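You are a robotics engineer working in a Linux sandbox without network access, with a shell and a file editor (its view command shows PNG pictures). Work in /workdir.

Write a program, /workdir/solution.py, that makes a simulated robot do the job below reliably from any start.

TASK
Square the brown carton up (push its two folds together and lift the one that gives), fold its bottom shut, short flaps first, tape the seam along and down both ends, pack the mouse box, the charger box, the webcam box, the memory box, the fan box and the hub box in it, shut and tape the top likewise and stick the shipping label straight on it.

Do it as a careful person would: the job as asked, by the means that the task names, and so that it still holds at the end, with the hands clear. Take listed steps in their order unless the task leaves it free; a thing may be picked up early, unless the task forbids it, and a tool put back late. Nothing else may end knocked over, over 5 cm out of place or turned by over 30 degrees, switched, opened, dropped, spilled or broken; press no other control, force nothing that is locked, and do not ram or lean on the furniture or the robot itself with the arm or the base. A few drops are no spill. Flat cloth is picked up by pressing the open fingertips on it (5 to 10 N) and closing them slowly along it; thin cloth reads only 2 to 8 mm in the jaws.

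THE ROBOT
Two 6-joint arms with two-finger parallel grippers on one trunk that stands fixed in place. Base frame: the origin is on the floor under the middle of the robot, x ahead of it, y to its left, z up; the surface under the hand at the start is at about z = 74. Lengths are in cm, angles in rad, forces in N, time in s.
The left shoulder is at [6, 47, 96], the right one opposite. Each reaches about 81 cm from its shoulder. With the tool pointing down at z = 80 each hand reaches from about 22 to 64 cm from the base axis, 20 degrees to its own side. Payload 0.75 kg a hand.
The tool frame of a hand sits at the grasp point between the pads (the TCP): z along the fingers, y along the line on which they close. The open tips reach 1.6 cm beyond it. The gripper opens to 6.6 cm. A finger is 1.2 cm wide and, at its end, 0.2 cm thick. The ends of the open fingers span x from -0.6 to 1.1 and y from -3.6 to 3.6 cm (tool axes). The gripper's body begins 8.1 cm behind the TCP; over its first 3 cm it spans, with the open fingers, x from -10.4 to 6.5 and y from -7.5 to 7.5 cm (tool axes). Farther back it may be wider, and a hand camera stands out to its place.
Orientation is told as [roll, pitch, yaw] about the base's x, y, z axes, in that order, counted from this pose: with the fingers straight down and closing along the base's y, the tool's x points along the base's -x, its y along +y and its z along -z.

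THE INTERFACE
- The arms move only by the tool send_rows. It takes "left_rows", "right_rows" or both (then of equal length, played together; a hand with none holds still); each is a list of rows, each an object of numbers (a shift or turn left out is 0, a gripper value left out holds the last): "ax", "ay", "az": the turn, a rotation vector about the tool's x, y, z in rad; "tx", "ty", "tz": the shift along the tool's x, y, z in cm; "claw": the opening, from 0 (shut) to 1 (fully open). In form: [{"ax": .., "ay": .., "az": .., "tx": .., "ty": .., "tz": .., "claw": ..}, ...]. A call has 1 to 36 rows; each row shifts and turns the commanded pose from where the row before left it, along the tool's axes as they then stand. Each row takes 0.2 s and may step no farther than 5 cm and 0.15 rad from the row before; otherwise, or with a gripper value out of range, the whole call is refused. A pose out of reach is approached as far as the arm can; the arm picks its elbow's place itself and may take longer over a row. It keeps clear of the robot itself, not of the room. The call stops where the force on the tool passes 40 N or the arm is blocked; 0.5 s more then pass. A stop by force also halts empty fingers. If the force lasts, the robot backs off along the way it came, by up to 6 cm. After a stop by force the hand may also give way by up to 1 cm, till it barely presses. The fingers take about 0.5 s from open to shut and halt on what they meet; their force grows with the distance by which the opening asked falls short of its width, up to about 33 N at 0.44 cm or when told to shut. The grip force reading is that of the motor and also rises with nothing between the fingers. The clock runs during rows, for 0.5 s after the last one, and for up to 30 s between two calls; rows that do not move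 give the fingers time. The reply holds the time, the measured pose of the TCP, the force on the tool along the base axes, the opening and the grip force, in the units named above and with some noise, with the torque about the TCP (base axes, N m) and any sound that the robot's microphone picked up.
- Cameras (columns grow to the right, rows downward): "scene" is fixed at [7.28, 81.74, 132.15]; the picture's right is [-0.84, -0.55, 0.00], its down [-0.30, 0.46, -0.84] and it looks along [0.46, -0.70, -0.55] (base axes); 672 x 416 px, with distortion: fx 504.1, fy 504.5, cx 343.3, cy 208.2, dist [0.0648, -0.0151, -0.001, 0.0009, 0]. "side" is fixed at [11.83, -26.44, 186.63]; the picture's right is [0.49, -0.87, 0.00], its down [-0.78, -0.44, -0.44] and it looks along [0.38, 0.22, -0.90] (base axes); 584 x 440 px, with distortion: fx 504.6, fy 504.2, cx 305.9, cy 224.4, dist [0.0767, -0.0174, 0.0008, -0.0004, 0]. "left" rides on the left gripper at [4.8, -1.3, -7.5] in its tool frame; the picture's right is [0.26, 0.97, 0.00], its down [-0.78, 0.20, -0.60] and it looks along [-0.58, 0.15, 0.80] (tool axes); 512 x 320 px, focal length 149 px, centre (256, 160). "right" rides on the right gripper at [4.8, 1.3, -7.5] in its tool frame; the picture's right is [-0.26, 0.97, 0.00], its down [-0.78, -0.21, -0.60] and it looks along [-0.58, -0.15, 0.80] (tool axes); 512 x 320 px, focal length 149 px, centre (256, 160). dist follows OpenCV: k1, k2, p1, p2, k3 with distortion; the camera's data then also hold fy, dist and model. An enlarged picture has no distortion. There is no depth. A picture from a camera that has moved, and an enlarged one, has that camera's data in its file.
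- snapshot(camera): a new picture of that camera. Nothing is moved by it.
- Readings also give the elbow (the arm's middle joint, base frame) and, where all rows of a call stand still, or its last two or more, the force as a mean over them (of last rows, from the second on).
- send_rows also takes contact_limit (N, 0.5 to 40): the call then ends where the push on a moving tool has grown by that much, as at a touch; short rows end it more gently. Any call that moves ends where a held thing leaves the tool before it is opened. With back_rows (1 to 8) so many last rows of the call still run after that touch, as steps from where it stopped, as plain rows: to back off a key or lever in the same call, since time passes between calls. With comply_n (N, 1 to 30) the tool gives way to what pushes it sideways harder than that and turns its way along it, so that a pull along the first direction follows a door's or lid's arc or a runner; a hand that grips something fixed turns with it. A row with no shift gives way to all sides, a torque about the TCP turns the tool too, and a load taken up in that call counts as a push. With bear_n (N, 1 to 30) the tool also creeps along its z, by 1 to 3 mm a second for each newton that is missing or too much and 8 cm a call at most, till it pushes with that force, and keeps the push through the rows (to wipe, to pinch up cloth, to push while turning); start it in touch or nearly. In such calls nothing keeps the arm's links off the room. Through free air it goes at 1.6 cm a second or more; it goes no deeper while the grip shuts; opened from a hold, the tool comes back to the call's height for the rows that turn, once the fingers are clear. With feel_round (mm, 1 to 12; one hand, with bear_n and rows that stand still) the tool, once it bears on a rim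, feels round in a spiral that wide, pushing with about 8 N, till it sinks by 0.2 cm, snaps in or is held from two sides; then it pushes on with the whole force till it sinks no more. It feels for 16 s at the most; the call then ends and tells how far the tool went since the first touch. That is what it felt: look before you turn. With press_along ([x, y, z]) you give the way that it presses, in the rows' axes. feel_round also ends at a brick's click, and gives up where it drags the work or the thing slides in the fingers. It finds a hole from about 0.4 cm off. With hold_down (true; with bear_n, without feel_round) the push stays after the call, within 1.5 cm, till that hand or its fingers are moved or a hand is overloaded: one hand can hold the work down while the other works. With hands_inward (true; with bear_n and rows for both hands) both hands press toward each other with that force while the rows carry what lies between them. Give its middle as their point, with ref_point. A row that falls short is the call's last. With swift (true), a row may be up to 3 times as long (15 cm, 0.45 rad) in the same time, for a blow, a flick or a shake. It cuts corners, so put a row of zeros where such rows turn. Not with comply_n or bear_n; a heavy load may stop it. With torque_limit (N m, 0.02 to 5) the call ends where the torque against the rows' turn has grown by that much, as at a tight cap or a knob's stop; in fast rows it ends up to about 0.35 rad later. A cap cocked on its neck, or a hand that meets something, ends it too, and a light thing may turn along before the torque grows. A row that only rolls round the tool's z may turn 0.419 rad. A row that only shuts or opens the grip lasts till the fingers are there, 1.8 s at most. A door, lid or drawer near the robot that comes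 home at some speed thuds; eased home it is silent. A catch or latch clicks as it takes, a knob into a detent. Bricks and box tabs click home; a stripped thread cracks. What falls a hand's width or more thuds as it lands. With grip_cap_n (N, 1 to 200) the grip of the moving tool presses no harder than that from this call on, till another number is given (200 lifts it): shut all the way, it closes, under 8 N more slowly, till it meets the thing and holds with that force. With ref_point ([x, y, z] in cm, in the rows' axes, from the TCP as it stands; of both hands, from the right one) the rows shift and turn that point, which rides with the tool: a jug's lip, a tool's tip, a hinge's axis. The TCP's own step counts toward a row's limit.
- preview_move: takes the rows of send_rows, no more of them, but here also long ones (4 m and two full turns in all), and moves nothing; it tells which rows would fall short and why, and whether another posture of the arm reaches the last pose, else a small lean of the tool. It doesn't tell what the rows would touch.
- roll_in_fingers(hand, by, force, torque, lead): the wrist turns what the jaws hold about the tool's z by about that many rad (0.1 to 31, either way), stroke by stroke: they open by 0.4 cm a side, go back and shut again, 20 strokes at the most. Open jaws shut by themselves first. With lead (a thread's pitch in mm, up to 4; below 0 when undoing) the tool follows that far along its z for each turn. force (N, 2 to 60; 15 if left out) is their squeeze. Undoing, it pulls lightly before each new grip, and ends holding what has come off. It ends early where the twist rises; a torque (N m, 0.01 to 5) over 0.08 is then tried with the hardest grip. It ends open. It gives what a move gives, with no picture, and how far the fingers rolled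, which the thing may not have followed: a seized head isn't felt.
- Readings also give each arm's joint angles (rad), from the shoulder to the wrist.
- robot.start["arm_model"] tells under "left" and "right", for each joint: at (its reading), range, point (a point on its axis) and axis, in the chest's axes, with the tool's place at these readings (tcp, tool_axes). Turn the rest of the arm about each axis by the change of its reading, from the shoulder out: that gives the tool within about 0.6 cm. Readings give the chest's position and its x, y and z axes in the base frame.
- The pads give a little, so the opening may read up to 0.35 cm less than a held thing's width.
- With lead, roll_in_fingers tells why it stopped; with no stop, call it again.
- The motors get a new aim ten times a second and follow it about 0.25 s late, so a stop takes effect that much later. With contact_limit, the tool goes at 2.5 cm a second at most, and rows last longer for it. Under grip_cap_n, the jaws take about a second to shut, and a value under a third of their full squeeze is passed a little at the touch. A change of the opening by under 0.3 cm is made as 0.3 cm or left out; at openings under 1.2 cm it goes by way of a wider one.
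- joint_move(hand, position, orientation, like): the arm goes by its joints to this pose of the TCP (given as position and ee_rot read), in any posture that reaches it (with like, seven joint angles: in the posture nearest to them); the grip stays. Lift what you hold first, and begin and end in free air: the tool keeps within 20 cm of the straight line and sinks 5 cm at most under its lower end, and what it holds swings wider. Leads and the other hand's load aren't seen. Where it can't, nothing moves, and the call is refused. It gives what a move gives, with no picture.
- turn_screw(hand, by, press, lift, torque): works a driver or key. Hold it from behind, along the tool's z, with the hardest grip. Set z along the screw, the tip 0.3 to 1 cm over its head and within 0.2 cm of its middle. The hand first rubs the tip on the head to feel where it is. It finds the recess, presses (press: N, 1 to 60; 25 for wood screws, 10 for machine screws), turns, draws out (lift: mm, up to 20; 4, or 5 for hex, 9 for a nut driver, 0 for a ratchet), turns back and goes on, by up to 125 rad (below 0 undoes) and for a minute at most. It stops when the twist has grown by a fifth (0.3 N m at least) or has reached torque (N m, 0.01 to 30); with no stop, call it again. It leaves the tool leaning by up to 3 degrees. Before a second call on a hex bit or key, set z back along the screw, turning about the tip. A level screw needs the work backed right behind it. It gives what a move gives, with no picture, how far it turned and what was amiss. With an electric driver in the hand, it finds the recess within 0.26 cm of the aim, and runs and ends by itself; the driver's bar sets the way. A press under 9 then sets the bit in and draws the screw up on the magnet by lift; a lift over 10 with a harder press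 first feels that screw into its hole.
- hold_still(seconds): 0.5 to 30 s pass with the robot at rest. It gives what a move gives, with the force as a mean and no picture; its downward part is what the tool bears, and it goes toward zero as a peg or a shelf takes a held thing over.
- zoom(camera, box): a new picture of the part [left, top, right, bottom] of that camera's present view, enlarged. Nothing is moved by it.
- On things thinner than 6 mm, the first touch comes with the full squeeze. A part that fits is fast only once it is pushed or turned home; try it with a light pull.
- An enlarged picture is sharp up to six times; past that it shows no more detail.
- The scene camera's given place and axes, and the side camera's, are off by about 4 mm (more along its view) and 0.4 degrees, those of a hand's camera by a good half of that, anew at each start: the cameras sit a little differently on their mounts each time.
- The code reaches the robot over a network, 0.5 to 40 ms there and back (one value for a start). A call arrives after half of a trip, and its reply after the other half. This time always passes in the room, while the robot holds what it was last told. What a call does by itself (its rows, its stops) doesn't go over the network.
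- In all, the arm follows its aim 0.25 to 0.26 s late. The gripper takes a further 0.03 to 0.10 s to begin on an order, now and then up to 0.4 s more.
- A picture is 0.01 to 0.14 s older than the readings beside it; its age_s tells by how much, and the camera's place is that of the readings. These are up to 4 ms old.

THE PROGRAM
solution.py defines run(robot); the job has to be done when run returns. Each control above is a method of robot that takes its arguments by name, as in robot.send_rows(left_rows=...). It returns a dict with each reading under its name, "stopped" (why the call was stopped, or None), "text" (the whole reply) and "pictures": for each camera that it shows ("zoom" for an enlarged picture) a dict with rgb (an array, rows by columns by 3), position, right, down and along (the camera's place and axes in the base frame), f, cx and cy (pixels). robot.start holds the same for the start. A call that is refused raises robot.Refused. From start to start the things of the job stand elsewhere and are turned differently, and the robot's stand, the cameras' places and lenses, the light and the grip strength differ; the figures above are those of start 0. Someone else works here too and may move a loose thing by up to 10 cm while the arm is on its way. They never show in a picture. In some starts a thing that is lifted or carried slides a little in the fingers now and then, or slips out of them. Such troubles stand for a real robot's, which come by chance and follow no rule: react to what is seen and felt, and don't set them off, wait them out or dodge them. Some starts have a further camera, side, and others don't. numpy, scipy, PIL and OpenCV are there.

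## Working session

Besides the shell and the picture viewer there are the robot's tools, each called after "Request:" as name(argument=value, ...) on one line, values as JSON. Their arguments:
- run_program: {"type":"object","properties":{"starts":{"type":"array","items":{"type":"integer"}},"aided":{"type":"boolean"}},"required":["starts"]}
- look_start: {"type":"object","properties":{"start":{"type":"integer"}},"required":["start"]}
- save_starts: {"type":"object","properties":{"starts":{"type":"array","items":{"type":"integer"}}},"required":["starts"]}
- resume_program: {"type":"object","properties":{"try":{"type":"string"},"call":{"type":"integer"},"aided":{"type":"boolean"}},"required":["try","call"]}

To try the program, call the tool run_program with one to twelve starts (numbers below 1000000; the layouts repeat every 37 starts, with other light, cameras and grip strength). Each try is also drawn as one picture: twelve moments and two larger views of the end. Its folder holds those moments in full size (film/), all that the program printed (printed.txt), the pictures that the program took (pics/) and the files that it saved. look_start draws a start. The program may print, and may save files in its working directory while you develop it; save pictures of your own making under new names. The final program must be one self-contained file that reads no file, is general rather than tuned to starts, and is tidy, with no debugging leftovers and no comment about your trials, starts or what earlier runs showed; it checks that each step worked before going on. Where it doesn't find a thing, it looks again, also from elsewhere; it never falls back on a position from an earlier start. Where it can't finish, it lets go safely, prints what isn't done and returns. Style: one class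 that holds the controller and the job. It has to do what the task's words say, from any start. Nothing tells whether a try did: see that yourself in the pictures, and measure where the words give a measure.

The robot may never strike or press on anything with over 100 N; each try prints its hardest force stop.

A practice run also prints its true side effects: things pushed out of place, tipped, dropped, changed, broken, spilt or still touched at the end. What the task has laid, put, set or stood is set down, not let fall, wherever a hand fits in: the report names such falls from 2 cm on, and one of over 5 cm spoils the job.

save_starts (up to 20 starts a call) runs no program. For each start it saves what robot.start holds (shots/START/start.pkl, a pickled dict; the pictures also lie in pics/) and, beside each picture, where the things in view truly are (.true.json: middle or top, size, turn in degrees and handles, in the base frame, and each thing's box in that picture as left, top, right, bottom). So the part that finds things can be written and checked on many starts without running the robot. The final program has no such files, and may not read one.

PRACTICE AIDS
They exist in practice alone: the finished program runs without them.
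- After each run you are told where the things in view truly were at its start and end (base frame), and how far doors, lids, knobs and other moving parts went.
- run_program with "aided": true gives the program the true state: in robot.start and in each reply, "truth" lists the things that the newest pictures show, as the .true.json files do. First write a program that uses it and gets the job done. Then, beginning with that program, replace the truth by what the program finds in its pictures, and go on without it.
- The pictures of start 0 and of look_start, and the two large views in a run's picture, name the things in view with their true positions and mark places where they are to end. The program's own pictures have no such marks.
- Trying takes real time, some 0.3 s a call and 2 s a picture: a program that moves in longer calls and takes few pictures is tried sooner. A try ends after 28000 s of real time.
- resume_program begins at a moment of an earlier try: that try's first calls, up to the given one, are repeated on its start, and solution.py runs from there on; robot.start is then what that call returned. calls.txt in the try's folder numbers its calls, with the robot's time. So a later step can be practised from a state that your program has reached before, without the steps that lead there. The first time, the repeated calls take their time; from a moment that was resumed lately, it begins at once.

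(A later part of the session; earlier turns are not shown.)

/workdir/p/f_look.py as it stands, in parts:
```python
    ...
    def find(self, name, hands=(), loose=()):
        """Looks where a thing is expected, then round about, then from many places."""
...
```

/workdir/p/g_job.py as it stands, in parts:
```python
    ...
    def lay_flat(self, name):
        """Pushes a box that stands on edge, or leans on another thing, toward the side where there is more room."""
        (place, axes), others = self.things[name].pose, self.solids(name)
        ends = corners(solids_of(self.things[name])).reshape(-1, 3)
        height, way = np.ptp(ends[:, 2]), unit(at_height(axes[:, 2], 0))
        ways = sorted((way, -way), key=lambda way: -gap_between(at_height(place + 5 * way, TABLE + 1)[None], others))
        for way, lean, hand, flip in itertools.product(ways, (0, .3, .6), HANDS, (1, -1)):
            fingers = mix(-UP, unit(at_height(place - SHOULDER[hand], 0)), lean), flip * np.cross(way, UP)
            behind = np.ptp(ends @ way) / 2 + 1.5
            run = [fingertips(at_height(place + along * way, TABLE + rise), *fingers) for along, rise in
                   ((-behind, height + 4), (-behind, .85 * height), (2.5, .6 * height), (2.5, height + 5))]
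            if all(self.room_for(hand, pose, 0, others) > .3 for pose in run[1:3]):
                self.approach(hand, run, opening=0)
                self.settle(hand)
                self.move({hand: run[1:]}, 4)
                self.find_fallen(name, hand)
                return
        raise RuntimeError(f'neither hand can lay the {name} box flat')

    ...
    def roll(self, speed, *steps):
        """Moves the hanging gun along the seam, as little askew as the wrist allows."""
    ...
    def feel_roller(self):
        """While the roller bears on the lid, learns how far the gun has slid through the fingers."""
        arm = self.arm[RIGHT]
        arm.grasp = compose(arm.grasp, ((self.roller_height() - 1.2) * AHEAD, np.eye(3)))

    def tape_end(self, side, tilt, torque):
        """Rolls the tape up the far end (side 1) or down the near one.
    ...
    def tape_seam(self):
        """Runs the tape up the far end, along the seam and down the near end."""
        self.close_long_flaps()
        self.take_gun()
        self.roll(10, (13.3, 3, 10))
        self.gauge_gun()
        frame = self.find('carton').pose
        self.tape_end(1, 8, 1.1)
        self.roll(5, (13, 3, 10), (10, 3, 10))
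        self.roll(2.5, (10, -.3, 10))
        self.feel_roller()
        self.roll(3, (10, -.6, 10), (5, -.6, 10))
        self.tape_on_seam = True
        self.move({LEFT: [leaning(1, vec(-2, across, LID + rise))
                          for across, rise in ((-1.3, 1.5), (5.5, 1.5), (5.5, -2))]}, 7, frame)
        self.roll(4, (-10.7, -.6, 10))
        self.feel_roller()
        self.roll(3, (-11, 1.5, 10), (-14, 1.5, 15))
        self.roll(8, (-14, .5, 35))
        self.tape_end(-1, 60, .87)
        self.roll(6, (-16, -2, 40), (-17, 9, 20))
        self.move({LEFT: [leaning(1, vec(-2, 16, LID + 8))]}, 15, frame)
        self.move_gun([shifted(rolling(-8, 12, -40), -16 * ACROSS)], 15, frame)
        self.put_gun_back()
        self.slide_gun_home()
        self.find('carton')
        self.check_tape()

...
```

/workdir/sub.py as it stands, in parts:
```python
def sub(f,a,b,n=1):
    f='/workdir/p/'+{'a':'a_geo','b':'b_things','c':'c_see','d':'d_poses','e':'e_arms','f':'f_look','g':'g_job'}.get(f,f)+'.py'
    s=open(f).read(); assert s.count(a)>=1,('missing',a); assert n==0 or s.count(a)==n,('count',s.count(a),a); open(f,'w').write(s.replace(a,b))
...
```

```bash
cd /workdir && cat build; cat x/rec0.py x/rec.py; cat sub.py; ls runs/129_start422/*.pkl runs/107_start231/e*.pkl
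```

```text
#!/usr/bin/env python3
"""./build [final] [run=069_start4 from=3] [to=5] [keep=1] [stop=N] [pre=code]"""
import sys,glob,pickle,re
src=''.join(open(f).read().rstrip('\n')+'\n\n\n' for f in sorted(glob.glob('/workdir/p/[a-z]_*.py')))
src=re.sub(r'\n\n\n(    # -----)',r'\n\n\1',src).rstrip('\n')+'\n'
O={}
for a in sys.argv[1:]:
    k,_,v=a.partition('='); O[k]=int(v) if v.isdigit() else v
if 'final' not in O:
    if 'run' in O:
        O['state']='/workdir/runs/%s/s%d.pkl'%(O['run'],O['from']); print('resume',O['run'],'call',pickle.load(open(O['state'],'rb'))[1])
    if 'tries' in O: src=re.sub(r'RETRIES = \d+','RETRIES = %d'%O['tries'],src)
    src+=open('/workdir/tail.py').read()+'OPT = %r\n'%O
compile(src,'solution.py','exec'); open('/workdir/solution.py','w').write(src)
s.recover()
s.carton_home=(at_height(s.packing_place,79.2) if OPT['from']<15 and OPT['from']>5 else at_height(s.tape_place,s.things['carton'].pose[0][2])),np.eye(3)
s.recover()
def sub(f,a,b,n=1):
    f='/workdir/p/'+{'a':'a_geo','b':'b_things','c':'c_see','d':'d_poses','e':'e_arms','f':'f_look','g':'g_job'}.get(f,f)+'.py'
    s=open(f).read(); assert s.count(a)>=1,('missing',a); assert n==0 or s.count(a)==n,('count',s.count(a),a); open(f,'w').write(s.replace(a,b))
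def rep(f,a,z,b):
    """replace from a up to (not including) z"""
    f='/workdir/p/'+{'a':'a_geo','b':'b_things','c':'c_see','d':'d_poses','e':'e_arms','f':'f_look','g':'g_job'}.get(f,f)+'.py'
    s=open(f).read(); assert s.count(a)==1,(s.count(a),a); i=s.index(a); j=s.index(z,i+1) if z else len(s); open(f,'w').write(s[:i]+b+s[j:])
runs/129_start422/e506.pkl
runs/129_start422/e534.pkl
runs/129_start422/e550.pkl
runs/129_start422/e568.pkl
runs/129_start422/s0.pkl
runs/129_start422/s1.pkl
runs/129_start422/s10.pkl
runs/129_start422/s11.pkl
runs/129_start422/s12.pkl
runs/129_start422/s13.pkl
runs/129_start422/s14.pkl
runs/129_start422/s15.pkl
runs/129_start422/s16.pkl
runs/129_start422/s17.pkl
runs/129_start422/s18.pkl
runs/129_start422/s19.pkl
runs/129_start422/s2.pkl
runs/129_start422/s20.pkl
runs/129_start422/s3.pkl
runs/129_start422/s4.pkl
runs/129_start422/s5.pkl
runs/129_start422/s6.pkl
runs/129_start422/s7.pkl
runs/129_start422/s8.pkl
runs/129_start422/s9.pklls: cannot access 'runs/107_start231/e*.pkl': No such file or directory
```

```bash
cd /workdir && cp -r p p_before130 && PYTHONPATH=. python3 - <<'E'
from sub import *
sub('g',"""        self.roll(2.5, (10, -.3, 10))
        self.feel_roller()
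        self.roll(3, (10, -.6, 10), (5, -.6, 10))
        self.tape_on_seam = True
""","""        for height in .5, -.3:
            self.roll(2.5, (10, height, 10))
            self.feel_roller()
        self.roll(3, (10, -.6, 10), (5, -.6, 10))
        self.tape_on_seam, frame = True, self.find('carton').pose
""")
sub('g',"""        frame = self.find('carton').pose
        self.tape_end(1, 8, 1.1)""","""        self.find('carton')
        self.tape_end(1, 8, 1.1)""")
sub('g',"""((-behind, height + 4), (-behind, .85 * height), (2.5, .6 * height), (2.5, height + 5))]""",
"""((-behind, height + 4), (-behind, .72 * height), (2.5, height), (2.5, height + 5))]""")
E
grep -n "def upset" -B1 -A6 p/*.py; grep -n "def falls" -A22 p/*.py; grep -n "def fingertips" -A6 p/*.py; ./build state=/workdir/runs/129_start422/e506.pkl from=9 pre=rec0 to=10
```

```text
p/b_things.py-88-
p/b_things.py:89:def upset(item):
p/b_things.py-90-    """Whether it is a box that does not lie flat."""
p/b_things.py-91-    return item.kind in BOXES and abs(item.pose[1][2, 2]) < .985
p/b_things.py-92-
p/b_things.py-93-
p/b_things.py-94-def nudged(item, by):
p/b_things.py-95-    """The thing shifted and turned along its own axes, with its angles changed."""
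p/b_things.py:72:def falls(item):
p/b_things.py-73-    """The ways in which a thing may have come to lie: level at several heights, a box also on edge or aslant."""
p/b_things.py-74-    kind, place = item.kind, item.pose[0]
p/b_things.py-75-    rest = TABLE + (BOXES[kind][2] / 2 if kind in BOXES else REST_HEIGHT[kind])
p/b_things.py-76-    ways = [thing(kind, at_height(place, rest + rise), heading(item.pose[1][:, 0])) for rise in (0, .9, 3.2, 4.5)]
p/b_things.py-77-    for angle, axis in itertools.product((SQUARE, .5, -.5), (AHEAD, ACROSS) if kind in BOXES else ()):
p/b_things.py-78-        axes = turn(angle * axis)
p/b_things.py-79-        ways.append(thing(kind, at_height(place, TABLE + BOXES[kind] @ np.abs(axes[2]) / 2), axes=axes))
p/b_things.py-80-    return ways
p/b_things.py-81-
p/b_things.py-82-
p/b_things.py-83-def shearings(item):
p/b_things.py-84-    """The thing as it is known; a lying carton also as it may be, opened more or less far."""
p/b_things.py-85-    shears = np.radians((88, 66, 44, 22, 0)) if item.kind == 'lying' else ()
p/b_things.py-86-    return [item] + [thing(item.kind, item.pose[0], 0, (shear, 0, 0, 0, 0), item.pose[1]) for shear in shears]
p/b_things.py-87-
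p/b_things.py-88-
p/b_things.py-89-def upset(item):
p/b_things.py-90-    """Whether it is a box that does not lie flat."""
p/b_things.py-91-    return item.kind in BOXES and abs(item.pose[1][2, 2]) < .985
p/b_things.py-92-
p/b_things.py-93-
p/b_things.py-94-def nudged(item, by):
p/a_geo.py:74:def fingertips(point, z, x):
p/a_geo.py-75-    """The tool pose that has the ends of the fingers at the point."""
p/a_geo.py-76-    axes = axes_from(z, x)
p/a_geo.py-77-    return point - TIP * axes[:, 2], axes
p/a_geo.py-78-
p/a_geo.py-79-
p/a_geo.py-80-def shifted(pose, by):
```

Request:
resume_program(try="129_start422", call=506, aided=true)

```text
start 422: the program ran to its end; ended at 852 s after 69 calls; force stops 0; side effects: none; picture: runs/130_start422/film.png
truly, at the start (base frame, cm): brown carton middle [45.8, 3.8, 74.2], turned -119.0 degrees; mouse box middle [32.4, 26.8, 75.9], turned 0.0 degrees; brown carton inside top [41.9, 5.9, 82.3], turned -119.0 degrees; charger box middle [49.2, 41.5, 75.7], turned 121.0 degrees; webcam box middle [62.8, 17.0, 76.3], turned -119.0 degrees; memory box middle [62.8, 28.4, 75.0], turned -22.0 degrees; fan box middle [52.7, 23.8, 75.2], turned 63.0 degrees; hub box middle [72.3, 21.8, 75.2], turned -163.0 degrees; shipping label middle [55.5, -49.7, 81.5], turned -103.0 degrees; brown carton back bottom flap middle [30.1, -5.8, 75.1], turned to 0.0 degrees (shut 90.0, open 0.0); brown carton back wall middle [38.1, -10.2, 75.1], turned to 178.0 degrees (shut 90.0, open 0.0); brown carton right bottom flap middle [29.0, -8.7, 74.5], turned to -0.0 degrees (shut 90.0, open 0.0); brown carton right wall middle [36.6, -12.9, 74.5], turned to 2.0 degrees (shut 90.0, open 0.0); brown carton back top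 flap middle [46.1, -14.6, 75.1], turned to 0.0 degrees (shut 90.0, open 0.0); brown carton front bottom flap middle [37.8, 8.2, 74.2], turned to 0.0 degrees (shut 90.0, open 0.0); brown carton left bottom flap middle [39.6, 10.6, 74.8], turned to 0.0 degrees (shut 90.0, open 0.0)
truly, at the end (base frame, cm): brown carton middle [37.8, -2.2, 79.2], turned -180.0 degrees; mouse box middle [43.0, 54.2, 75.9], turned 120.0 degrees; brown carton inside top [37.8, 6.0, 74.8], turned -180.0 degrees; charger box middle [49.2, 41.5, 75.7], turned 121.0 degrees; webcam box middle [32.6, 54.2, 76.3], turned 1.0 degrees; memory box middle [32.5, 45.2, 75.0], turned -90.0 degrees; fan box middle [44.9, 2.1, 75.9], turned 90.0 degrees; hub box middle [43.6, 9.1, 75.9], turned -3.0 degrees; shipping label middle [55.5, -49.7, 81.5], turned -103.0 degrees; brown carton back top flap middle [37.8, 18.3, 84.5], turned to -87.8 degrees (shut 90.0, open 0.0); brown carton back wall middle [37.8, 14.2, 79.2], turned to 89.8 degrees (shut 90.0, open 0.0); brown carton left top flap middle [49.0, 6.1, 88.0], turned to 0.6 degrees (shut 90.0, open 0.0); brown carton back bottom flap middle [37.8, 10.1, 74.2], turned to 90.0 degrees (shut 90.0, open 0.0); brown carton right top flap middle [26.6, 5.9, 88.0], turned to 0.0 degrees (shut 90.0, open 0.0); brown carton left wall middle [49.0, 6.1, 79.2], turned to 90.2 degrees (shut 90.0, open 0.0); brown carton left bottom flap middle [44.9, 6.1, 74.6], turned to 89.8 degrees (shut 90.0, open 0.0)
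truly, parts that move: brown carton back bottom flap turns from 90 (shut) to 0 (open) degrees: 0 at the start, -2.4 to 90.3 on the way, 90 at the end; brown carton back wall turns from 90 (shut) to 0 (open) degrees: 178 at the start, 45 to 178 on the way, 89.8 at the end; brown carton right bottom flap turns from 90 (shut) to 0 (open) degrees: -0 at the start, -0 to 141 on the way, 89.8 at the end; brown carton right wall turns from 90 (shut) to 0 (open) degrees: 2 at the start, 2 to 135 on the way, 90.2 at the end; brown carton back top flap turns from 90 (shut) to 0 (open) degrees: 0 at the start, -149.9 to 1.3 on the way, -87.8 at the end; brown carton front bottom flap turns from 90 (shut) to 0 (open) degrees: 0 at the start, -1.4 to 90.3 on the way, 90.1 at the end; brown carton left bottom flap turns from 90 (shut) to 0 (open) degrees: 0 at the start, 0 to 142.2 on the way, 89.8 at the end; brown carton left wall turns from 90 (shut) to 0 (open) degrees: 2 at the start, 2 to 98.2 on the way, 90.2 at the end
```

```bash
cd /workdir && cut -c1-200 runs/130_start422/log.txt | grep -v MISS | head -40
```

```text
RECOVER 506
    . 507 t772 l [54.4 52.5 85. ] lag[0.2 0.1 1. ] F[ 2.  0. -2.] w1.50 grip:1002 release:1010 free_hand:2202
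    . 508 t773 l [54.7 52.7 86.8] lag[0.1 0.2 0.8] F[-2. -1. -4.] w1.50 back_off:2181 free_hand:2203 recover:2229
    . 509 t774 l [54.8 52.8 91.9] lag[0.3 0.2 0.9] F[-1.  0. -3.] w1.50 back_off:2186 free_hand:2203 recover:2229
    . 510 t777 l [ 54.5  52.6 100.8] lag[-0.   0.1  0.8] F[-0. -1. -4.] w1.50 back_off:2186 free_hand:2203 recover:2229
    . 512 t781 l [ 28.6  53.6 107.1] lag[-0.1 -0.2  0.4] F[5. 2. 2.] w1.50 travel:1160 park:1175 find_fallen:1275
   515 spot fan fan [50.22 41.65 75.2 ] yaw 32.1 q0.95 c0.07 moved 10.2 | err [ -4.98 -11.85  -1.5 ] -25.9 tilt 90 | <genexpr>:1245 spot_fallen:1246 find_fallen:1276
   515 spot fan fan [44.92 54.95 76.1 ] yaw 121.6 q0.99 c0.11 moved 9.3 | err [-10.28   1.45  -0.6 ] -26.4 tilt 90 | <genexpr>:1245 spot_fallen:1246 find_fallen:1276
   515 spot fan fan [54.39 51.69 78.4 ] yaw 61.4 q0.66 c0.53 moved 1.0 | err [-0.81 -1.81  1.7 ] 3.4 tilt 90 | <genexpr>:1245 spot_fallen:1246 find_fallen:1276
   515 spot fan fan [55.13 53.16 76.62] yaw -32.9 q0.97 c0.68 moved 2.5 | err [-0.07 -0.34 -0.08] -0.9 tilt 90 | <genexpr>:1245 spot_fallen:1246 find_fallen:1276
   515 spot fan fan [55.14 53.16 76.63] yaw 178.4 q0.97 c0.68 moved 2.5 | err [-0.06 -0.34 -0.07] 30.4 tilt 90 | <genexpr>:1245 spot_fallen:1246 find_fallen:1276
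    . 516 t787 r [ 28.4 -54.3 112.2] lag[-0.  -0.2  0.4] F[-3.  1. -4.] w0.00 back_off:2186 free_hand:2203 recover:2229
    . 517 t789 r [ 28.2 -54.2 121.2] lag[-0.3 -0.1  0.4] F[-3.  1. -5.] w0.00 back_off:2186 free_hand:2203 recover:2229
    . 518 t791 r [ 28.4 -53.9 107. ] lag[-0.1  0.2  0.3] F[ 5. -2.  3.] w0.00 travel:1160 park:1175 recover:2230
   521 spot carton crate [37.77  5.85 79.2 ] yaw 0.2 [  0.   0.  -0. -87. -90.] q0.97 c0.60 moved 0.3 | err [-0.11 -0.1   0.  ] 0.2 bat=-88 | recover:2237 recover:2372 <module>:1
    . 522 t797 l [53.7 50.9 85.4] lag[0.1 0.1 0.2] F[-7.  0.  1.] w0.00 travel:1160 approach:1171 lay_flat:1518
    . 523 t798 l [53.9 50.8 85.2] lag[ 0.3 -0.1  0.1] F[3. 0. 3.] w0.00 settle:1032 lay_flat:1519 recover:2241
    . 524 t799 l [53.5 51.  84.9] lag[-0.2  0.1 -0.3] F[2. 0. 0.] w0.00 settle:1032 lay_flat:1519 recover:2241
    . 525 t800 l [53.5 50.9 85.1] lag[-0.2  0.  -0. ] F[-8. -1. -0.] w0.00 settle:1032 lay_flat:1519 recover:2241
    . 526 t804 l [56.6 55.4 85.9] lag[ 0.1  0.2 -0.2] F[-1.  0. -2.] w0.00 lay_flat:1520 recover:2241 recover:2372
    . 528 t809 l [ 28.7  53.7 106.4] lag[-0.  -0.2 -0.2] F[4. 1. 1.] w0.00 travel:1160 park:1175 find_fallen:1275
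   530 spot fan fan [57.34 56.56 75.2 ] yaw 147.4 q0.97 c0.61 moved 4.1 | err [-0.06 -0.24  0.  ] -0.6 tilt 0 | <genexpr>:1245 spot_fallen:1246 find_fallen:1276
   530 spot fan fan [57.32 56.15 76.1 ] yaw 143.0 q0.77 c0.50 moved 3.7 | err [-0.08 -0.65  0.9 ] -5.0 tilt 0 | <genexpr>:1245 spot_fallen:1246 find_fallen:1276
   530 spot fan fan [57.65 56.84 74.35] yaw 73.5 q0.98 c0.50 moved 4.9 | err [ 0.25  0.04 -0.85] 15.5 tilt 0 | <genexpr>:1245 spot_fallen:1246 find_fallen:1276
   530 spot fan fan [57.69 56.78 74.44] yaw -16.3 q0.96 c0.49 moved 4.8 | err [ 0.29 -0.02 -0.76] 15.7 tilt 0 | <genexpr>:1245 spot_fallen:1246 find_fallen:1276
   530 spot fan fan [57.3  56.62 75.48] yaw 56.4 q0.93 c0.61 moved 4.2 | err [-0.1  -0.18  0.28] -1.6 tilt 0 | <genexpr>:1245 spot_fallen:1246 find_fallen:1276
   530 spot fan fan [57.32 56.58 75.11] yaw 57.4 q1.00 c0.60 moved 4.3 | err [-0.08 -0.22 -0.09] -0.6 tilt 0 | <genexpr>:1245 spot_fallen:1246 find_fallen:1276
STEP 9 pack the fan box  call 530 t 809 real 330
    . 531 t818 l [58.3 57.6 83.6] lag[ 0.1 -0.1  0. ] F[-9. -2.  1.] w6.59 travel:1160 approach:1171 hover:1285
   534 spot fan fan [57.34 56.57 75.1 ] yaw 57.8 q0.97 c0.58 moved 0.0 | err [-0.06 -0.23 -0.1 ] -0.2 tilt 0 | hover:1286 close_in:1294 take_box:1462
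    . 535 t819 l [58.3 57.6 79.6] lag[ 0.2 -0.1  0. ] F[ 2. -1.  3.] w6.59 close_in:1295 take_box:1462 pack:1565
    . 536 t820 l [58.  57.6 79.1] lag[-0.1 -0.  -0.5] F[ 8.  2. -2.] w6.59 settle:1032 close_in:1296 take_box:1462
    . 537 t821 l [57.9 57.8 79.1] lag[-0.2  0.1 -0.5] F[-1. -1. -3.] w6.59 settle:1032 close_in:1296 take_box:1462
    . 538 t822 l [58.1 57.7 79.5] lag[-0.   0.  -0.1] F[-2.  0. -4.] w6.59 settle:1032 close_in:1296 take_box:1462
   541 spot fan fan [57.36 56.58 75.1 ] yaw 57.0 q0.97 c0.55 moved 0.0 | err [-0.04 -0.22 -0.1 ] -1.0 tilt 0 | close_in:1297 take_box:1462 pack:1565
    . 542 t824 l [58.  57.7 76.9] lag[-0.1  0.   0.3] F[1. 0. 3.] w6.59 take_box:1465 pack:1565
    . 543 t825 l [57.9 57.7 76.7] lag[-0.2  0.   0.1] F[-6. -1.  4.] w5.41 grip:1002 take_box:1468 pack:1565
    . 544 t826 l [57.9 57.6 83.8] lag[-0.2 -0.1  0.2] F[-1.  0. -4.] w5.41 take_box:1475 pack:1565
    . 545 t830 l [40.5 24.9 93. ] lag[-0.1  0.1  0. ] F[ 6. -4.  0.] w5.41 travel:1160 approach:1171 pack:1570
   548 spot carton crate [37.77  5.84 79.2 ] yaw 0.1 [  0.   0.  -0. -87. -90.] q0.95 c0.52 moved 0.0 | err [-0.11 -0.11  0.  ] 0.1 bab=90 bat=-88 baw=90 leb=90 let=1 lew=90 rit=0 riw=90 | pack:1571
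```

```bash
cd /workdir && ./build run=129_start430 from=16 to=17
```

```text
resume 129_start430 call 768
```

Request:
resume_program(try="129_start430", call=768, aided=true)

```text
start 430: the program ran to its end; ended at 1220 s after 106 calls; force stops 0; side effects: none; picture: runs/131_start430/film.png
truly, at the start (base frame, cm): brown carton middle [32.9, 5.0, 74.2], turned -71.0 degrees; mouse box middle [36.3, 25.4, 75.9], turned -112.0 degrees; brown carton inside top [28.7, 3.6, 82.3], turned -71.0 degrees; charger box middle [30.2, 39.8, 75.7], turned -144.0 degrees; webcam box middle [51.9, 42.7, 76.3], turned -151.0 degrees; memory box middle [63.7, 35.4, 75.0], turned 159.0 degrees; fan box middle [58.0, 16.6, 75.2], turned 65.0 degrees; hub box middle [48.3, 20.9, 75.2], turned -58.0 degrees; shipping label middle [54.4, -45.6, 81.5], turned -67.0 degrees; brown carton back bottom flap middle [29.5, -13.1, 75.1], turned to 0.0 degrees (shut 90.0, open 0.0); brown carton back wall middle [38.2, -10.1, 75.1], turned to 178.0 degrees (shut 90.0, open 0.0); brown carton front bottom flap middle [24.3, 2.1, 74.2], turned to 0.0 degrees (shut 90.0, open 0.0); brown carton left bottom flap middle [23.7, 5.0, 74.8], turned to 0.0 degrees (shut 90.0, open 0.0); brown carton left wall middle [32.0, 7.9, 74.8], turned to 2.0 degrees (shut 90.0, open 0.0); brown carton back top flap middle [46.8, -7.1, 75.1], turned to 0.0 degrees (shut 90.0, open 0.0); brown carton front top flap middle [41.6, 8.0, 74.2], turned to 0.0 degrees (shut 90.0, open 0.0)
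truly, at the end (base frame, cm): brown carton middle [37.4, -12.9, 79.2], turned 179.0 degrees; mouse box middle [37.5, -7.7, 76.2], turned -1.0 degrees; brown carton inside top [37.5, -4.7, 74.8], turned 179.0 degrees; charger box middle [37.9, -7.6, 79.8], turned -1.0 degrees; webcam box middle [37.9, 0.6, 77.0], turned 87.0 degrees; memory box middle [31.6, -5.9, 75.7], turned 178.0 degrees; fan box middle [44.1, -8.9, 75.9], turned 177.0 degrees; hub box middle [43.2, -1.5, 75.9], turned -5.0 degrees; shipping label middle [54.4, -45.6, 81.5], turned -67.0 degrees; label feeder middle [56.8, -44.6, 77.7], turned -67.0 degrees; red tape gun middle [43.3, -25.4, 76.9], turned 3.0 degrees
truly, parts that move: brown carton back bottom flap turns from 90 (shut) to 0 (open) degrees: 0 at the start, -2.5 to 90.3 on the way, 90 at the end; brown carton back wall turns from 90 (shut) to 0 (open) degrees: 178 at the start, 45 to 178 on the way, 89 at the end; brown carton front bottom flap turns from 90 (shut) to 0 (open) degrees: 0 at the start, -1.3 to 90.3 on the way, 90 at the end; brown carton left bottom flap turns from 90 (shut) to 0 (open) degrees: 0 at the start, 0 to 141.5 on the way, 89.7 at the end; brown carton left wall turns from 90 (shut) to 0 (open) degrees: 2 at the start, 2 to 135 on the way, 91 at the end; brown carton back top flap turns from 90 (shut) to 0 (open) degrees: 0 at the start, -152.9 to 90.3 on the way, 90.3 at the end; brown carton front top flap turns from 90 (shut) to 0 (open) degrees: 0 at the start, -154.6 to 90.3 on the way, 90.2 at the end; brown carton left top flap turns from 90 (shut) to 0 (open) degrees: 0 at the start, -0.2 to 144.7 on the way, 90 at the end
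```

```bash
cd /workdir && cut -c1-190 runs/131_start430/log.txt | sed -n '/gauge gun/,$p' | head -90
```

```text
   805 gauge gun slid [ 0.24  0.17 -0.32] [0.4 2.7 0.5] w 2.18 | err [-0.27  0.03  1.1 ] -3.9 tilt 93 | gauge_gun:1978 tape_seam:2069
   807 spot carton crate [37.97 -5.81 79.2 ] yaw 0.6 [ 1. 90. 90. 90. 90.] q0.94 c0.53 moved 0.0 | err [-0.12  0.04  0.  ] -0.4 bab=90 bat=88 baw=89 frb=90 frt=90 let=90 rit=90 riw=91 | tape
    . 808 t1120 r [ 51.9  -5.7 100.4] lag[-0.   0.1  0.5] F[-0.  0. -2.] w2.18 T0.12 h-3.6 roll:1997 tape_end:2013 tape_seam:2071
    . 809 t1121 r [51.8 -5.8 99.8] lag[-0.1 -0.  -0.1] F[ 1.  0. -2.] w2.18 T0.17 h-4.2 settle:1032 tape_end:2014 tape_seam:2071
    . 810 t1122 r [50.7 -6.  99.3] lag[ 0.2 -0.2 -0.6] F[10.  3. -6.] w2.18 T-0.36 h-4.7 tape_end:2017 tape_seam:2071
    811 heard: rip
    . 811 t1123 r [50.8 -6.1 99.5] lag[ 0.4 -0.3 -0.4] F[ 9.  3. -7.] w2.24 T-0.82 h-4.5 tape_end:2025 tape_seam:2071
    . 812 t1124 r [50.8 -6.1 99.6] lag[ 0.5 -0.3 -0.3] F[10.  2. -7.] w2.30 T-0.87 h-4.3 tape_end:2025 tape_seam:2071
    . 813 t1124 r [50.8 -6.1 99.6] lag[ 0.5 -0.3 -0.3] F[12.  4. -8.] w2.34 T-0.93 h-4.2 tape_end:2025 tape_seam:2071
   816 gauge gun slid [1.22 0.21 0.  ] [1.  0.2 1.1] w 2.34 | err [-0.08  0.12 -0.08] -2.0 tilt 90 | gauge_gun:1978 tape_end:2026 tape_seam:2071
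    817 heard: snap, rip
    . 817 t1127 r [ 50.6  -6.1 100.8] lag[ 0.4 -0.3 -0.4] F[ 5. -1. -8.] w2.34 T-0.75 h-4.4 tape_end:2029 tape_seam:2071
    818 heard: rip, rip
    . 818 t1130 r [ 50.7  -6.1 104.2] lag[ 0.5 -0.3 -0.3] F[ 4.  0. -8.] w2.34 T-0.72 h-1.0 tape_end:2029 tape_seam:2071
    819 heard: rip
    . 819 t1132 r [ 51.7  -5.8 106.4] lag[-0.1 -0.   0.3] F[-7. -4. -4.] w2.18 T0.10 h1.3 tape_end:2033 tape_seam:2071
   822 gauge gun slid [0.26 0.12 0.  ] [-0.1  0.6  1. ] w 2.18 | err [-0.13  0.03 -0.16] -0.5 tilt 91 | gauge_gun:1978 tape_end:2034 tape_seam:2071
    . 823 t1134 r [ 47.5  -5.7 108.3] lag[-0.   0.1 -0.2] F[ 8.  4. -5.] w2.18 T0.12 h2.8 roll:1997 tape_seam:2072
    . 824 t1136 r [ 47.3  -5.7 106.7] lag[-0.2  0.1  0.7] F[1. 0. 1.] w2.18 T0.17 h1.2 roll:1997 tape_seam:2074
    . 825 t1137 r [ 47.4  -5.7 106.4] lag[-0.1  0.1  1.2] F[2. 0. 3.] w2.18 T0.14 h0.9 roll:1997 tape_seam:2074
    826 heard: rip
    . 826 t1139 r [ 42.8  -5.8 106.4] lag[0.2 0.  1.8] F[6. 2. 2.] w2.18 T-0.08 h1.2 roll:1997 tape_seam:2076
   828 spot carton crate [37.95 -5.85 79.2 ] yaw 0.6 [ 1. 90. 90. 90. 90.] q0.93 c0.49 moved 0.0 | err [-0.14  0.1   0.  ] -0.4 bab=90 bat=90 baw=89 frb=90 frt=90 let=90 rit=90 riw=91 | tape
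    . 829 t1143 l [36.   0.7 85.3] lag[ 0.1 -0.3  1.8] F[-6.  8. 16.] w0.00 tape_seam:2078
    830 heard: rip, rip, rip
    . 830 t1147 r [ 27.1  -6.1 106.4] lag[ 0.2 -0.   1.7] F[6. 3. 4.] w2.18 T-0.13 h1.2 roll:1997 tape_seam:2080
    . 831 t1150 r [ 21.7  -5.9 106.7] lag[-0.1  0.2  0.1] F[ 5.  5. -6.] w2.18 T0.16 h1.6 roll:1997 tape_seam:2082
    . 832 t1152 r [ 15.   -6.2 103.5] lag[ 0.1  0.1 -0.1] F[ 3.  6. -6.] w2.18 T0.22 h0.2 roll:1997 tape_seam:2083
    . 833 t1154 r [ 8.5 -7.1 95.5] lag[-0.1  0.3  0.4] F[ 1.  1. -1.] w2.18 T0.35 h-2.4 roll:1997 tape_end:2013 tape_seam:2084
    . 834 t1155 r [ 8.7 -7.4 95. ] lag[ 0.1 -0.  -0.1] F[-1.  1. -2.] w2.18 T0.41 h-2.6 settle:1032 tape_end:2014 tape_seam:2084
    . 835 t1156 r [ 9.8 -7.3 95. ] lag[-0.3  0.1 -0. ] F[-5. -3. -1.] w2.18 T0.60 h-2.7 tape_end:2017 tape_seam:2084
    836 heard: rip
    . 836 t1157 r [ 9.7 -7.2 94.8] lag[-0.4  0.1 -0.2] F[-5. -4. -1.] w2.30 T1.00 h-1.2 tape_end:2025 tape_seam:2084
    . 837 t1158 r [ 9.7 -7.2 94.9] lag[-0.5  0.1 -0.1] F[-5. -3. -1.] w2.40 T1.04 h-0.2 tape_end:2025 tape_seam:2084
    . 838 t1158 r [ 9.6 -7.2 94.9] lag[-0.7  0.2 -0.1] F[-6. -3. -0.] w2.46 T1.14 h0.6 tape_end:2025 tape_seam:2084
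    . 839 t1159 r [ 9.5 -7.1 94.9] lag[-0.8  0.2 -0.1] F[-7. -5. -2.] w2.50 T1.26 h1.0 tape_end:2025 tape_seam:2084
   842 gauge gun slid [ 0.39 -0.15  0.31] [-1.  -0.4 -0.1] w 2.50 | err [-0.05  0.02  0.05] -0.3 tilt 89 | gauge_gun:1978 tape_end:2026 tape_seam:2084
    843 heard: rip
    . 843 t1162 r [ 9.6 -7.2 97.2] lag[-0.7  0.1 -0.2] F[ -5.  -0. -11.] w2.53 T1.16 h-0.9 tape_end:2029 tape_seam:2084
    844 heard: rip, rip, snap, rip
    . 844 t1166 r [ 9.8 -7.3 93.3] lag[-0.6 -0.   0.1] F[-5. -3.  1.] w2.53 T0.99 h-4.9 tape_end:2029 tape_seam:2084
    . 845 t1168 r [ 8.7 -7.  96.9] lag[0.  0.3 0.2] F[ 2.  4. -9.] w2.50 T0.18 h-4.5 tape_end:2033 tape_seam:2084
   848 gauge gun slid [ 0.02 -0.11 -0.12] [-0.1 -0.  -1.7] w 2.50 | err [-0.16  0.09  0.04] -1.0 tilt 90 | gauge_gun:1978 tape_end:2034 tape_seam:2084
    849 heard: snap
    . 849 t1172 r [ 16.7  -5.9 114.4] lag[-0.2  0.1  0.2] F[ 1.  1. -8.] w2.50 T0.26 h9.2 roll:1997 tape_seam:2085
    . 850 t1174 l [35.6 11.3 93.2] lag[-0.1 -0.2 -0.2] F[ 3. -4. -3.] w0.00 tape_seam:2086
    . 851 t1177 r [ 45.8 -21.7 110.8] lag[-0.2 -0.   0.4] F[-7. -1. -5.] w2.18 T-0.13 h12.1 tape_seam:2087
    . 852 t1179 r [ 46.2 -25.9 119.2] lag[-0.1 -0.1 -0.1] F[ 1. -0. -8.] w2.18 T0.20 h13.7 put_gun_back:1982 tape_seam:2088
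   855 gauge gun slid [0.54 0.02 0.03] [-0.5  2.1 -0.7] w 2.18 | err [-0.04 -0.2  -0.2 ] 2.4 tilt 91 | gauge_gun:1978 put_gun_back:1983 tape_seam:2088
    . 857 t1190 r [ 36.2 -27.4  76.9] lag[0.2 0.2 0.4] F[-1. -1. 11.] w2.18 T0.18 h-7.1 put_gun_back:1985 tape_seam:2088
    . 858 t1191 r [ 36.1 -27.5  76.5] lag[0.  0.1 0. ] F[1. 0. 2.] w3.78 grip:1002 release:1010 let_go_of_gun:1945
    . 859 t1193 r [ 35.9 -27.5  88.4] lag[-0.1  0.1 -0.1] F[-1.  1. -4.] w3.78 let_go_of_gun:1947 put_gun_back:1986 tape_seam:2088
   862 spot gun gun [ 43.16 -25.24  76.9 ] yaw 2.5 q0.96 c0.52 moved 0.2 | err [-0.14  0.16  0.  ] -0.5 tilt 0 | let_go_of_gun:1948 put_gun_back:1986 tape_seam:2088
   864 spot carton crate [37.54 -4.65 79.2 ] yaw -0.9 [ 1. 90. 90. 90. 90.] q0.64 c0.59 moved 1.3 | err [-0.17  0.11  0.  ] 0.1 bab=90 bat=90 baw=89 frb=90 frt=90 let=90 rit=90 | tape_seam:2
    . 865 t1198 l [ 28.2  55.1 106.8] lag[0.  0.3 0. ] F[ 1. -0. -4.] w0.00 travel:1160 park:1175 check_tape:2046
    . 866 t1204 r [ 53.5 -13.3  87.9] lag[-0.   0.1 -0. ] F[3. 0. 3.] w6.56 travel:1160 peer:1223 check_tape:2052
    . 868 t1208 r [ 37.3 -14.   92.1] lag[-0.1  0.1 -0.2] F[ 6.  2. -2.] w6.56 travel:1160 peer:1223 check_tape:2052
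    . 870 t1214 r [21.6 -7.1 86.9] lag[-0.2  0.3 -0.3] F[0. 1. 1.] w6.56 travel:1160 peer:1223 check_tape:2052
    . 872 t1220 r [ 28.2 -53.5 106.5] lag[-0.2  0.1 -0. ] F[ 1.  0. -4.] w6.56 travel:1160 park:1175 check_tape:2053
   tape [0.17 0.19 0.21 0.4  0.35 0.32 0.36 0.36 0.36 0.36 0.36 0.36 0.35 0.35 0.35 0.36 0.37]
END call 874 t 1220 real 809
```

```bash
cd /workdir && grep -n "noside" tail.py; ./build v=0 noside=1
```

```text
131:        if OPT.get('noside'): P.start = {**P.start, 'pictures': {k: v for k, v in P.start['pictures'].items() if k != 'side'}}
```

Request:
run_program(starts=[432,433,434,435,436,437,438,439,440,441,442,443], aided=true)

```text
start 432: the program ran to its end; ended at 1241 s after 785 calls; force stops 0; side effects: none; picture: runs/132_start432/film.png
truly, at the start (base frame, cm): brown carton middle [47.7, -1.1, 74.2], turned -126.0 degrees; mouse box middle [32.9, 21.8, 75.9], turned -117.0 degrees; brown carton inside top [44.1, 1.5, 82.3], turned -126.0 degrees; charger box middle [50.4, 19.6, 75.7], turned 179.0 degrees; webcam box middle [43.9, 42.6, 76.3], turned 122.0 degrees; memory box middle [49.4, 32.9, 75.0], turned 66.0 degrees; fan box middle [31.2, 32.1, 75.2], turned 94.0 degrees; hub box middle [68.3, 30.4, 75.2], turned 167.0 degrees; shipping label middle [59.0, -46.9, 81.5], turned -102.0 degrees; brown carton back bottom flap middle [30.9, -8.6, 75.1], turned to 0.0 degrees (shut 90.0, open 0.0); brown carton back wall middle [38.2, -14.0, 75.1], turned to 178.0 degrees (shut 90.0, open 0.0); brown carton right bottom flap middle [29.4, -11.2, 74.5], turned to -0.0 degrees (shut 90.0, open 0.0); brown carton front bottom flap middle [40.4, 4.3, 74.2], turned to 0.0 degrees (shut 90.0,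 open 0.0); brown carton back top flap middle [45.6, -19.4, 75.1], turned to 0.0 degrees (shut 90.0, open 0.0); brown carton left bottom flap middle [42.5, 6.5, 74.8], turned to 0.0 degrees (shut 90.0, open 0.0); brown carton left wall middle [49.5, 1.3, 74.8], turned to 2.0 degrees (shut 90.0, open 0.0)
truly, at the end (base frame, cm): brown carton middle [37.4, -12.9, 79.2], turned 179.0 degrees; mouse box middle [37.7, -7.8, 76.2], turned -1.0 degrees; brown carton inside top [37.5, -4.7, 74.8], turned 179.0 degrees; charger box middle [37.4, -7.4, 79.8], turned -2.0 degrees; webcam box middle [37.9, 0.7, 77.9], turned -92.0 degrees; memory box middle [31.2, -6.5, 75.7], turned 178.0 degrees; fan box middle [44.6, -9.4, 75.9], turned 177.0 degrees; hub box middle [43.6, -1.9, 75.9], turned 177.0 degrees; shipping label middle [37.6, -9.0, 84.5], turned -93.0 degrees; red tape gun middle [47.6, -30.4, 76.9], turned 3.0 degrees; label feeder middle [61.5, -47.5, 77.7], turned -102.0 degrees
truly, parts that move: brown carton back bottom flap turns from 90 (shut) to 0 (open) degrees: 0 at the start, -2.5 to 90.3 on the way, 90 at the end; brown carton back wall turns from 90 (shut) to 0 (open) degrees: 178 at the start, 45 to 178 on the way, 88.7 at the end; brown carton right bottom flap turns from 90 (shut) to 0 (open) degrees: -0 at the start, -0 to 141.3 on the way, 89.7 at the end; brown carton front bottom flap turns from 90 (shut) to 0 (open) degrees: 0 at the start, -1.4 to 90.3 on the way, 90 at the end; brown carton back top flap turns from 90 (shut) to 0 (open) degrees: 0 at the start, -151.9 to 90.3 on the way, 90.2 at the end; brown carton left bottom flap turns from 90 (shut) to 0 (open) degrees: 0 at the start, 0 to 142.2 on the way, 89.7 at the end;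 brown carton left wall turns from 90 (shut) to 0 (open) degrees: 2 at the start, 2 to 99.3 on the way, 91.3 at the end; brown carton left top flap turns from 90 (shut) to 0 (open) degrees: 0 at the start, 0 to 146.1 on the way, 89.9 at the end

start 433: the program ran to its end; ended at 1234 s after 779 calls; force stops 0; side effects: none; picture: runs/132_start433/film.png
truly, at the start (base frame, cm): brown carton middle [48.0, 8.0, 74.2], turned -90.0 degrees; mouse box middle [39.6, 31.2, 75.9], turned 97.0 degrees; brown carton inside top [43.5, 8.0, 82.3], turned -90.0 degrees; charger box middle [41.8, 43.3, 75.7], turned -13.0 degrees; webcam box middle [55.9, 46.7, 76.3], turned 176.0 degrees; memory box middle [52.3, 27.0, 75.0], turned 103.0 degrees; fan box middle [62.3, 28.8, 75.2], turned 166.0 degrees; hub box middle [70.2, 32.9, 75.2], turned 1.0 degrees; shipping label middle [58.5, -42.5, 81.5], turned -90.0 degrees; brown carton back bottom flap middle [38.9, -8.0, 75.1], turned to 0.0 degrees (shut 90.0, open 0.0); brown carton right bottom flap middle [39.3, -11.0, 74.5], turned to -0.0 degrees (shut 90.0, open 0.0); brown carton back wall middle [48.0, -8.0, 75.1], turned to 178.0 degrees (shut 90.0, open 0.0); brown carton front bottom flap middle [38.9, 8.0, 74.2], turned to 0.0 degrees (shut 90.0, open 0.0); brown carton left bottom flap middle [39.3, 11.0, 74.8], turned to 0.0 degrees (shut 90.0, open 0.0); brown carton left wall middle [48.0, 11.0, 74.8], turned to 2.0 degrees (shut 90.0, open 0.0); brown carton back top flap middle [57.1, -8.0, 75.1], turned to 0.0 degrees (shut 90.0, open 0.0)
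truly, at the end (base frame, cm): brown carton middle [37.3, -13.1, 79.2], turned 179.0 degrees; mouse box middle [37.4, -8.0, 76.2], turned 179.0 degrees; charger box middle [37.4, -7.5, 79.8], turned -1.0 degrees; webcam box middle [38.3, 0.3, 77.0], turned 85.0 degrees; memory box middle [31.3, -6.3, 75.7], turned 177.0 degrees; fan box middle [44.3, -8.8, 75.9], turned -91.0 degrees; hub box middle [43.5, -1.9, 75.9], turned -3.0 degrees; shipping label middle [38.0, -9.1, 84.5], turned -91.0 degrees; label feeder middle [61.1, -42.5, 77.7], turned -90.0 degrees
truly, parts that move: brown carton back bottom flap turns from 90 (shut) to 0 (open) degrees: 0 at the start, -2.5 to 90.3 on the way, 90 at the end; brown carton right bottom flap turns from 90 (shut) to 0 (open) degrees: -0 at the start, -0 to 142.6 on the way, 89.7 at the end; brown carton back wall turns from 90 (shut) to 0 (open) degrees: 178 at the start, 45 to 178 on the way, 89.4 at the end; brown carton front bottom flap turns from 90 (shut) to 0 (open) degrees: 0 at the start, -1.3 to 90.4 on the way, 90 at the end; brown carton left bottom flap turns from 90 (shut) to 0 (open) degrees: 0 at the start, 0 to 142.4 on the way, 89.7 at the end; brown carton left wall turns from 90 (shut) to 0 (open) degrees: 2 at the start, 2 to 99.3 on the way, 90.6 at the end; brown carton back top flap turns from 90 (shut) to 0 (open) degrees: 0 at the start, -152.9 to 90.3 on the way, 90.2 at the end; brown carton left top flap turns from 90 (shut) to 0 (open) degrees: 0 at the start, 0 to 145 on the way, 89.9 at the end

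start 434: the program ran to its end; ended at 1637 s after 930 calls; force stops 0; side effects: none; picture: runs/132_start434/film.png
truly, at the start (base frame, cm): brown carton middle [48.2, 15.3, 74.2], turned -78.0 degrees; mouse box middle [43.1, 37.3, 75.9], turned -93.0 degrees; brown carton inside top [43.8, 14.4, 82.3], turned -78.0 degrees; charger box middle [50.4, 46.7, 75.7], turned 59.0 degrees; webcam box middle [46.0, 56.5, 76.3], turned 66.0 degrees; memory box middle [67.8, 45.5, 75.0], turned 128.0 degrees; fan box middle [59.8, 35.7, 75.2], turned 112.0 degrees; hub box middle [65.3, 21.3, 75.2], turned -141.0 degrees; shipping label middle [54.1, -37.0, 81.5], turned -103.0 degrees; brown carton back bottom flap middle [42.7, -2.3, 75.1], turned to 0.0 degrees (shut 90.0, open 0.0); brown carton right bottom flap middle [43.8, -5.1, 74.5], turned to -0.0 degrees (shut 90.0, open 0.0); brown carton front bottom flap middle [39.3, 13.4, 74.2], turned to 0.0 degrees (shut 90.0, open 0.0); brown carton left bottom flap middle [39.0, 16.4, 74.8], turned to 0.0 degrees (shut 90.0, open 0.0); brown carton back wall middle [51.6, -0.3, 75.1], turned to 178.0 degrees (shut 90.0, open 0.0); brown carton right wall middle [52.3, -3.2, 74.5], turned to 2.0 degrees (shut 90.0, open 0.0); brown carton left wall middle [47.5, 18.3, 74.8], turned to 2.0 degrees (shut 90.0, open 0.0)
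truly, at the end (base frame, cm): brown carton middle [36.4, -12.2, 79.2], turned 178.0 degrees; mouse box middle [36.5, -7.2, 76.2], turned 178.0 degrees; brown carton inside top [36.7, -4.0, 74.8], turned 178.0 degrees; charger box middle [36.6, -6.8, 79.8], turned 179.0 degrees; webcam box middle [37.2, 1.2, 76.8], turned -93.0 degrees; memory box middle [30.0, -5.6, 75.7], turned 178.0 degrees; fan box middle [43.3, -8.2, 75.9], turned 179.0 degrees; hub box middle [42.5, -0.9, 75.9], turned 176.0 degrees; shipping label middle [37.1, -8.3, 84.5], turned -93.0 degrees; label feeder middle [56.7, -37.6, 77.7], turned -103.0 degrees
truly, parts that move: brown carton back bottom flap turns from 90 (shut) to 0 (open) degrees: 0 at the start, -2.5 to 90.3 on the way, 90 at the end; brown carton right bottom flap turns from 90 (shut) to 0 (open) degrees: -0 at the start, -0 to 143.1 on the way, 89.7 at the end; brown carton front bottom flap turns from 90 (shut) to 0 (open) degrees: 0 at the start, -1.1 to 90.3 on the way, 90 at the end; brown carton left bottom flap turns from 90 (shut) to 0 (open) degrees: 0 at the start, 0 to 143.2 on the way, 89.7 at the end; brown carton back wall turns from 90 (shut) to 0 (open) degrees: 178 at the start, 45 to 178 on the way, 89.9 at the end; brown carton right wall turns from 90 (shut) to 0 (open) degrees: 2 at the start, 2 to 135 on the way, 90.1 at the end; brown carton left wall turns from 90 (shut) to 0 (open) degrees: 2 at the start, 2 to 99.9 on the way, 90.1 at the end; brown carton left top flap turns from 90 (shut) to 0 (open) degrees: 0 at the start, -0.7 to 145.1 on the way, 89.9 at the end
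Trouble: a short flap does not stay down
Trouble: the arm stopped short (stopped in row 3 (left hand): the held thing left the tool; the commanded pose is now the measured one)
Trouble: the arm stopped short (stopped in row 3 (left hand): the held thing left the tool; the commanded pose is now the measured one)

start 435: the program ran to its end; ended at 1170 s after 663 calls; force stops 1, the hardest at 48 N; side effects: none; picture: runs/132_start435/film.png
truly, at the start (base frame, cm): brown carton middle [47.4, 8.8, 74.2], turned -98.0 degrees; mouse box middle [40.0, 28.1, 75.9], turned -119.0 degrees; brown carton inside top [42.9, 9.4, 82.3], turned -98.0 degrees; charger box middle [29.3, 25.0, 75.7], turned 173.0 degrees; webcam box middle [64.3, 20.5, 76.3], turned 125.0 degrees; memory box middle [31.8, 48.2, 75.0], turned -36.0 degrees; fan box middle [64.6, 10.6, 75.2], turned 151.0 degrees; hub box middle [54.6, 27.8, 75.2], turned -88.0 degrees; shipping label middle [63.7, -44.0, 81.5], turned -117.0 degrees; brown carton back bottom flap middle [36.1, -5.8, 75.1], turned to 0.0 degrees (shut 90.0, open 0.0); brown carton right bottom flap middle [36.1, -8.9, 74.5], turned to -0.0 degrees (shut 90.0, open 0.0); brown carton back wall middle [45.2, -7.1, 75.1], turned to 178.0 degrees (shut 90.0, open 0.0); brown carton front bottom flap middle [38.3, 10.0, 74.2], turned to 0.0 degrees (shut 90.0, open 0.0); brown carton left bottom flap middle [39.1, 12.9, 74.8], turned to 0.0 degrees (shut 90.0, open 0.0); brown carton left wall middle [47.8, 11.8, 74.8], turned to 2.0 degrees (shut 90.0, open 0.0); brown carton left top flap middle [56.4, 10.6, 74.8], turned to 0.0 degrees (shut 90.0, open 0.0)
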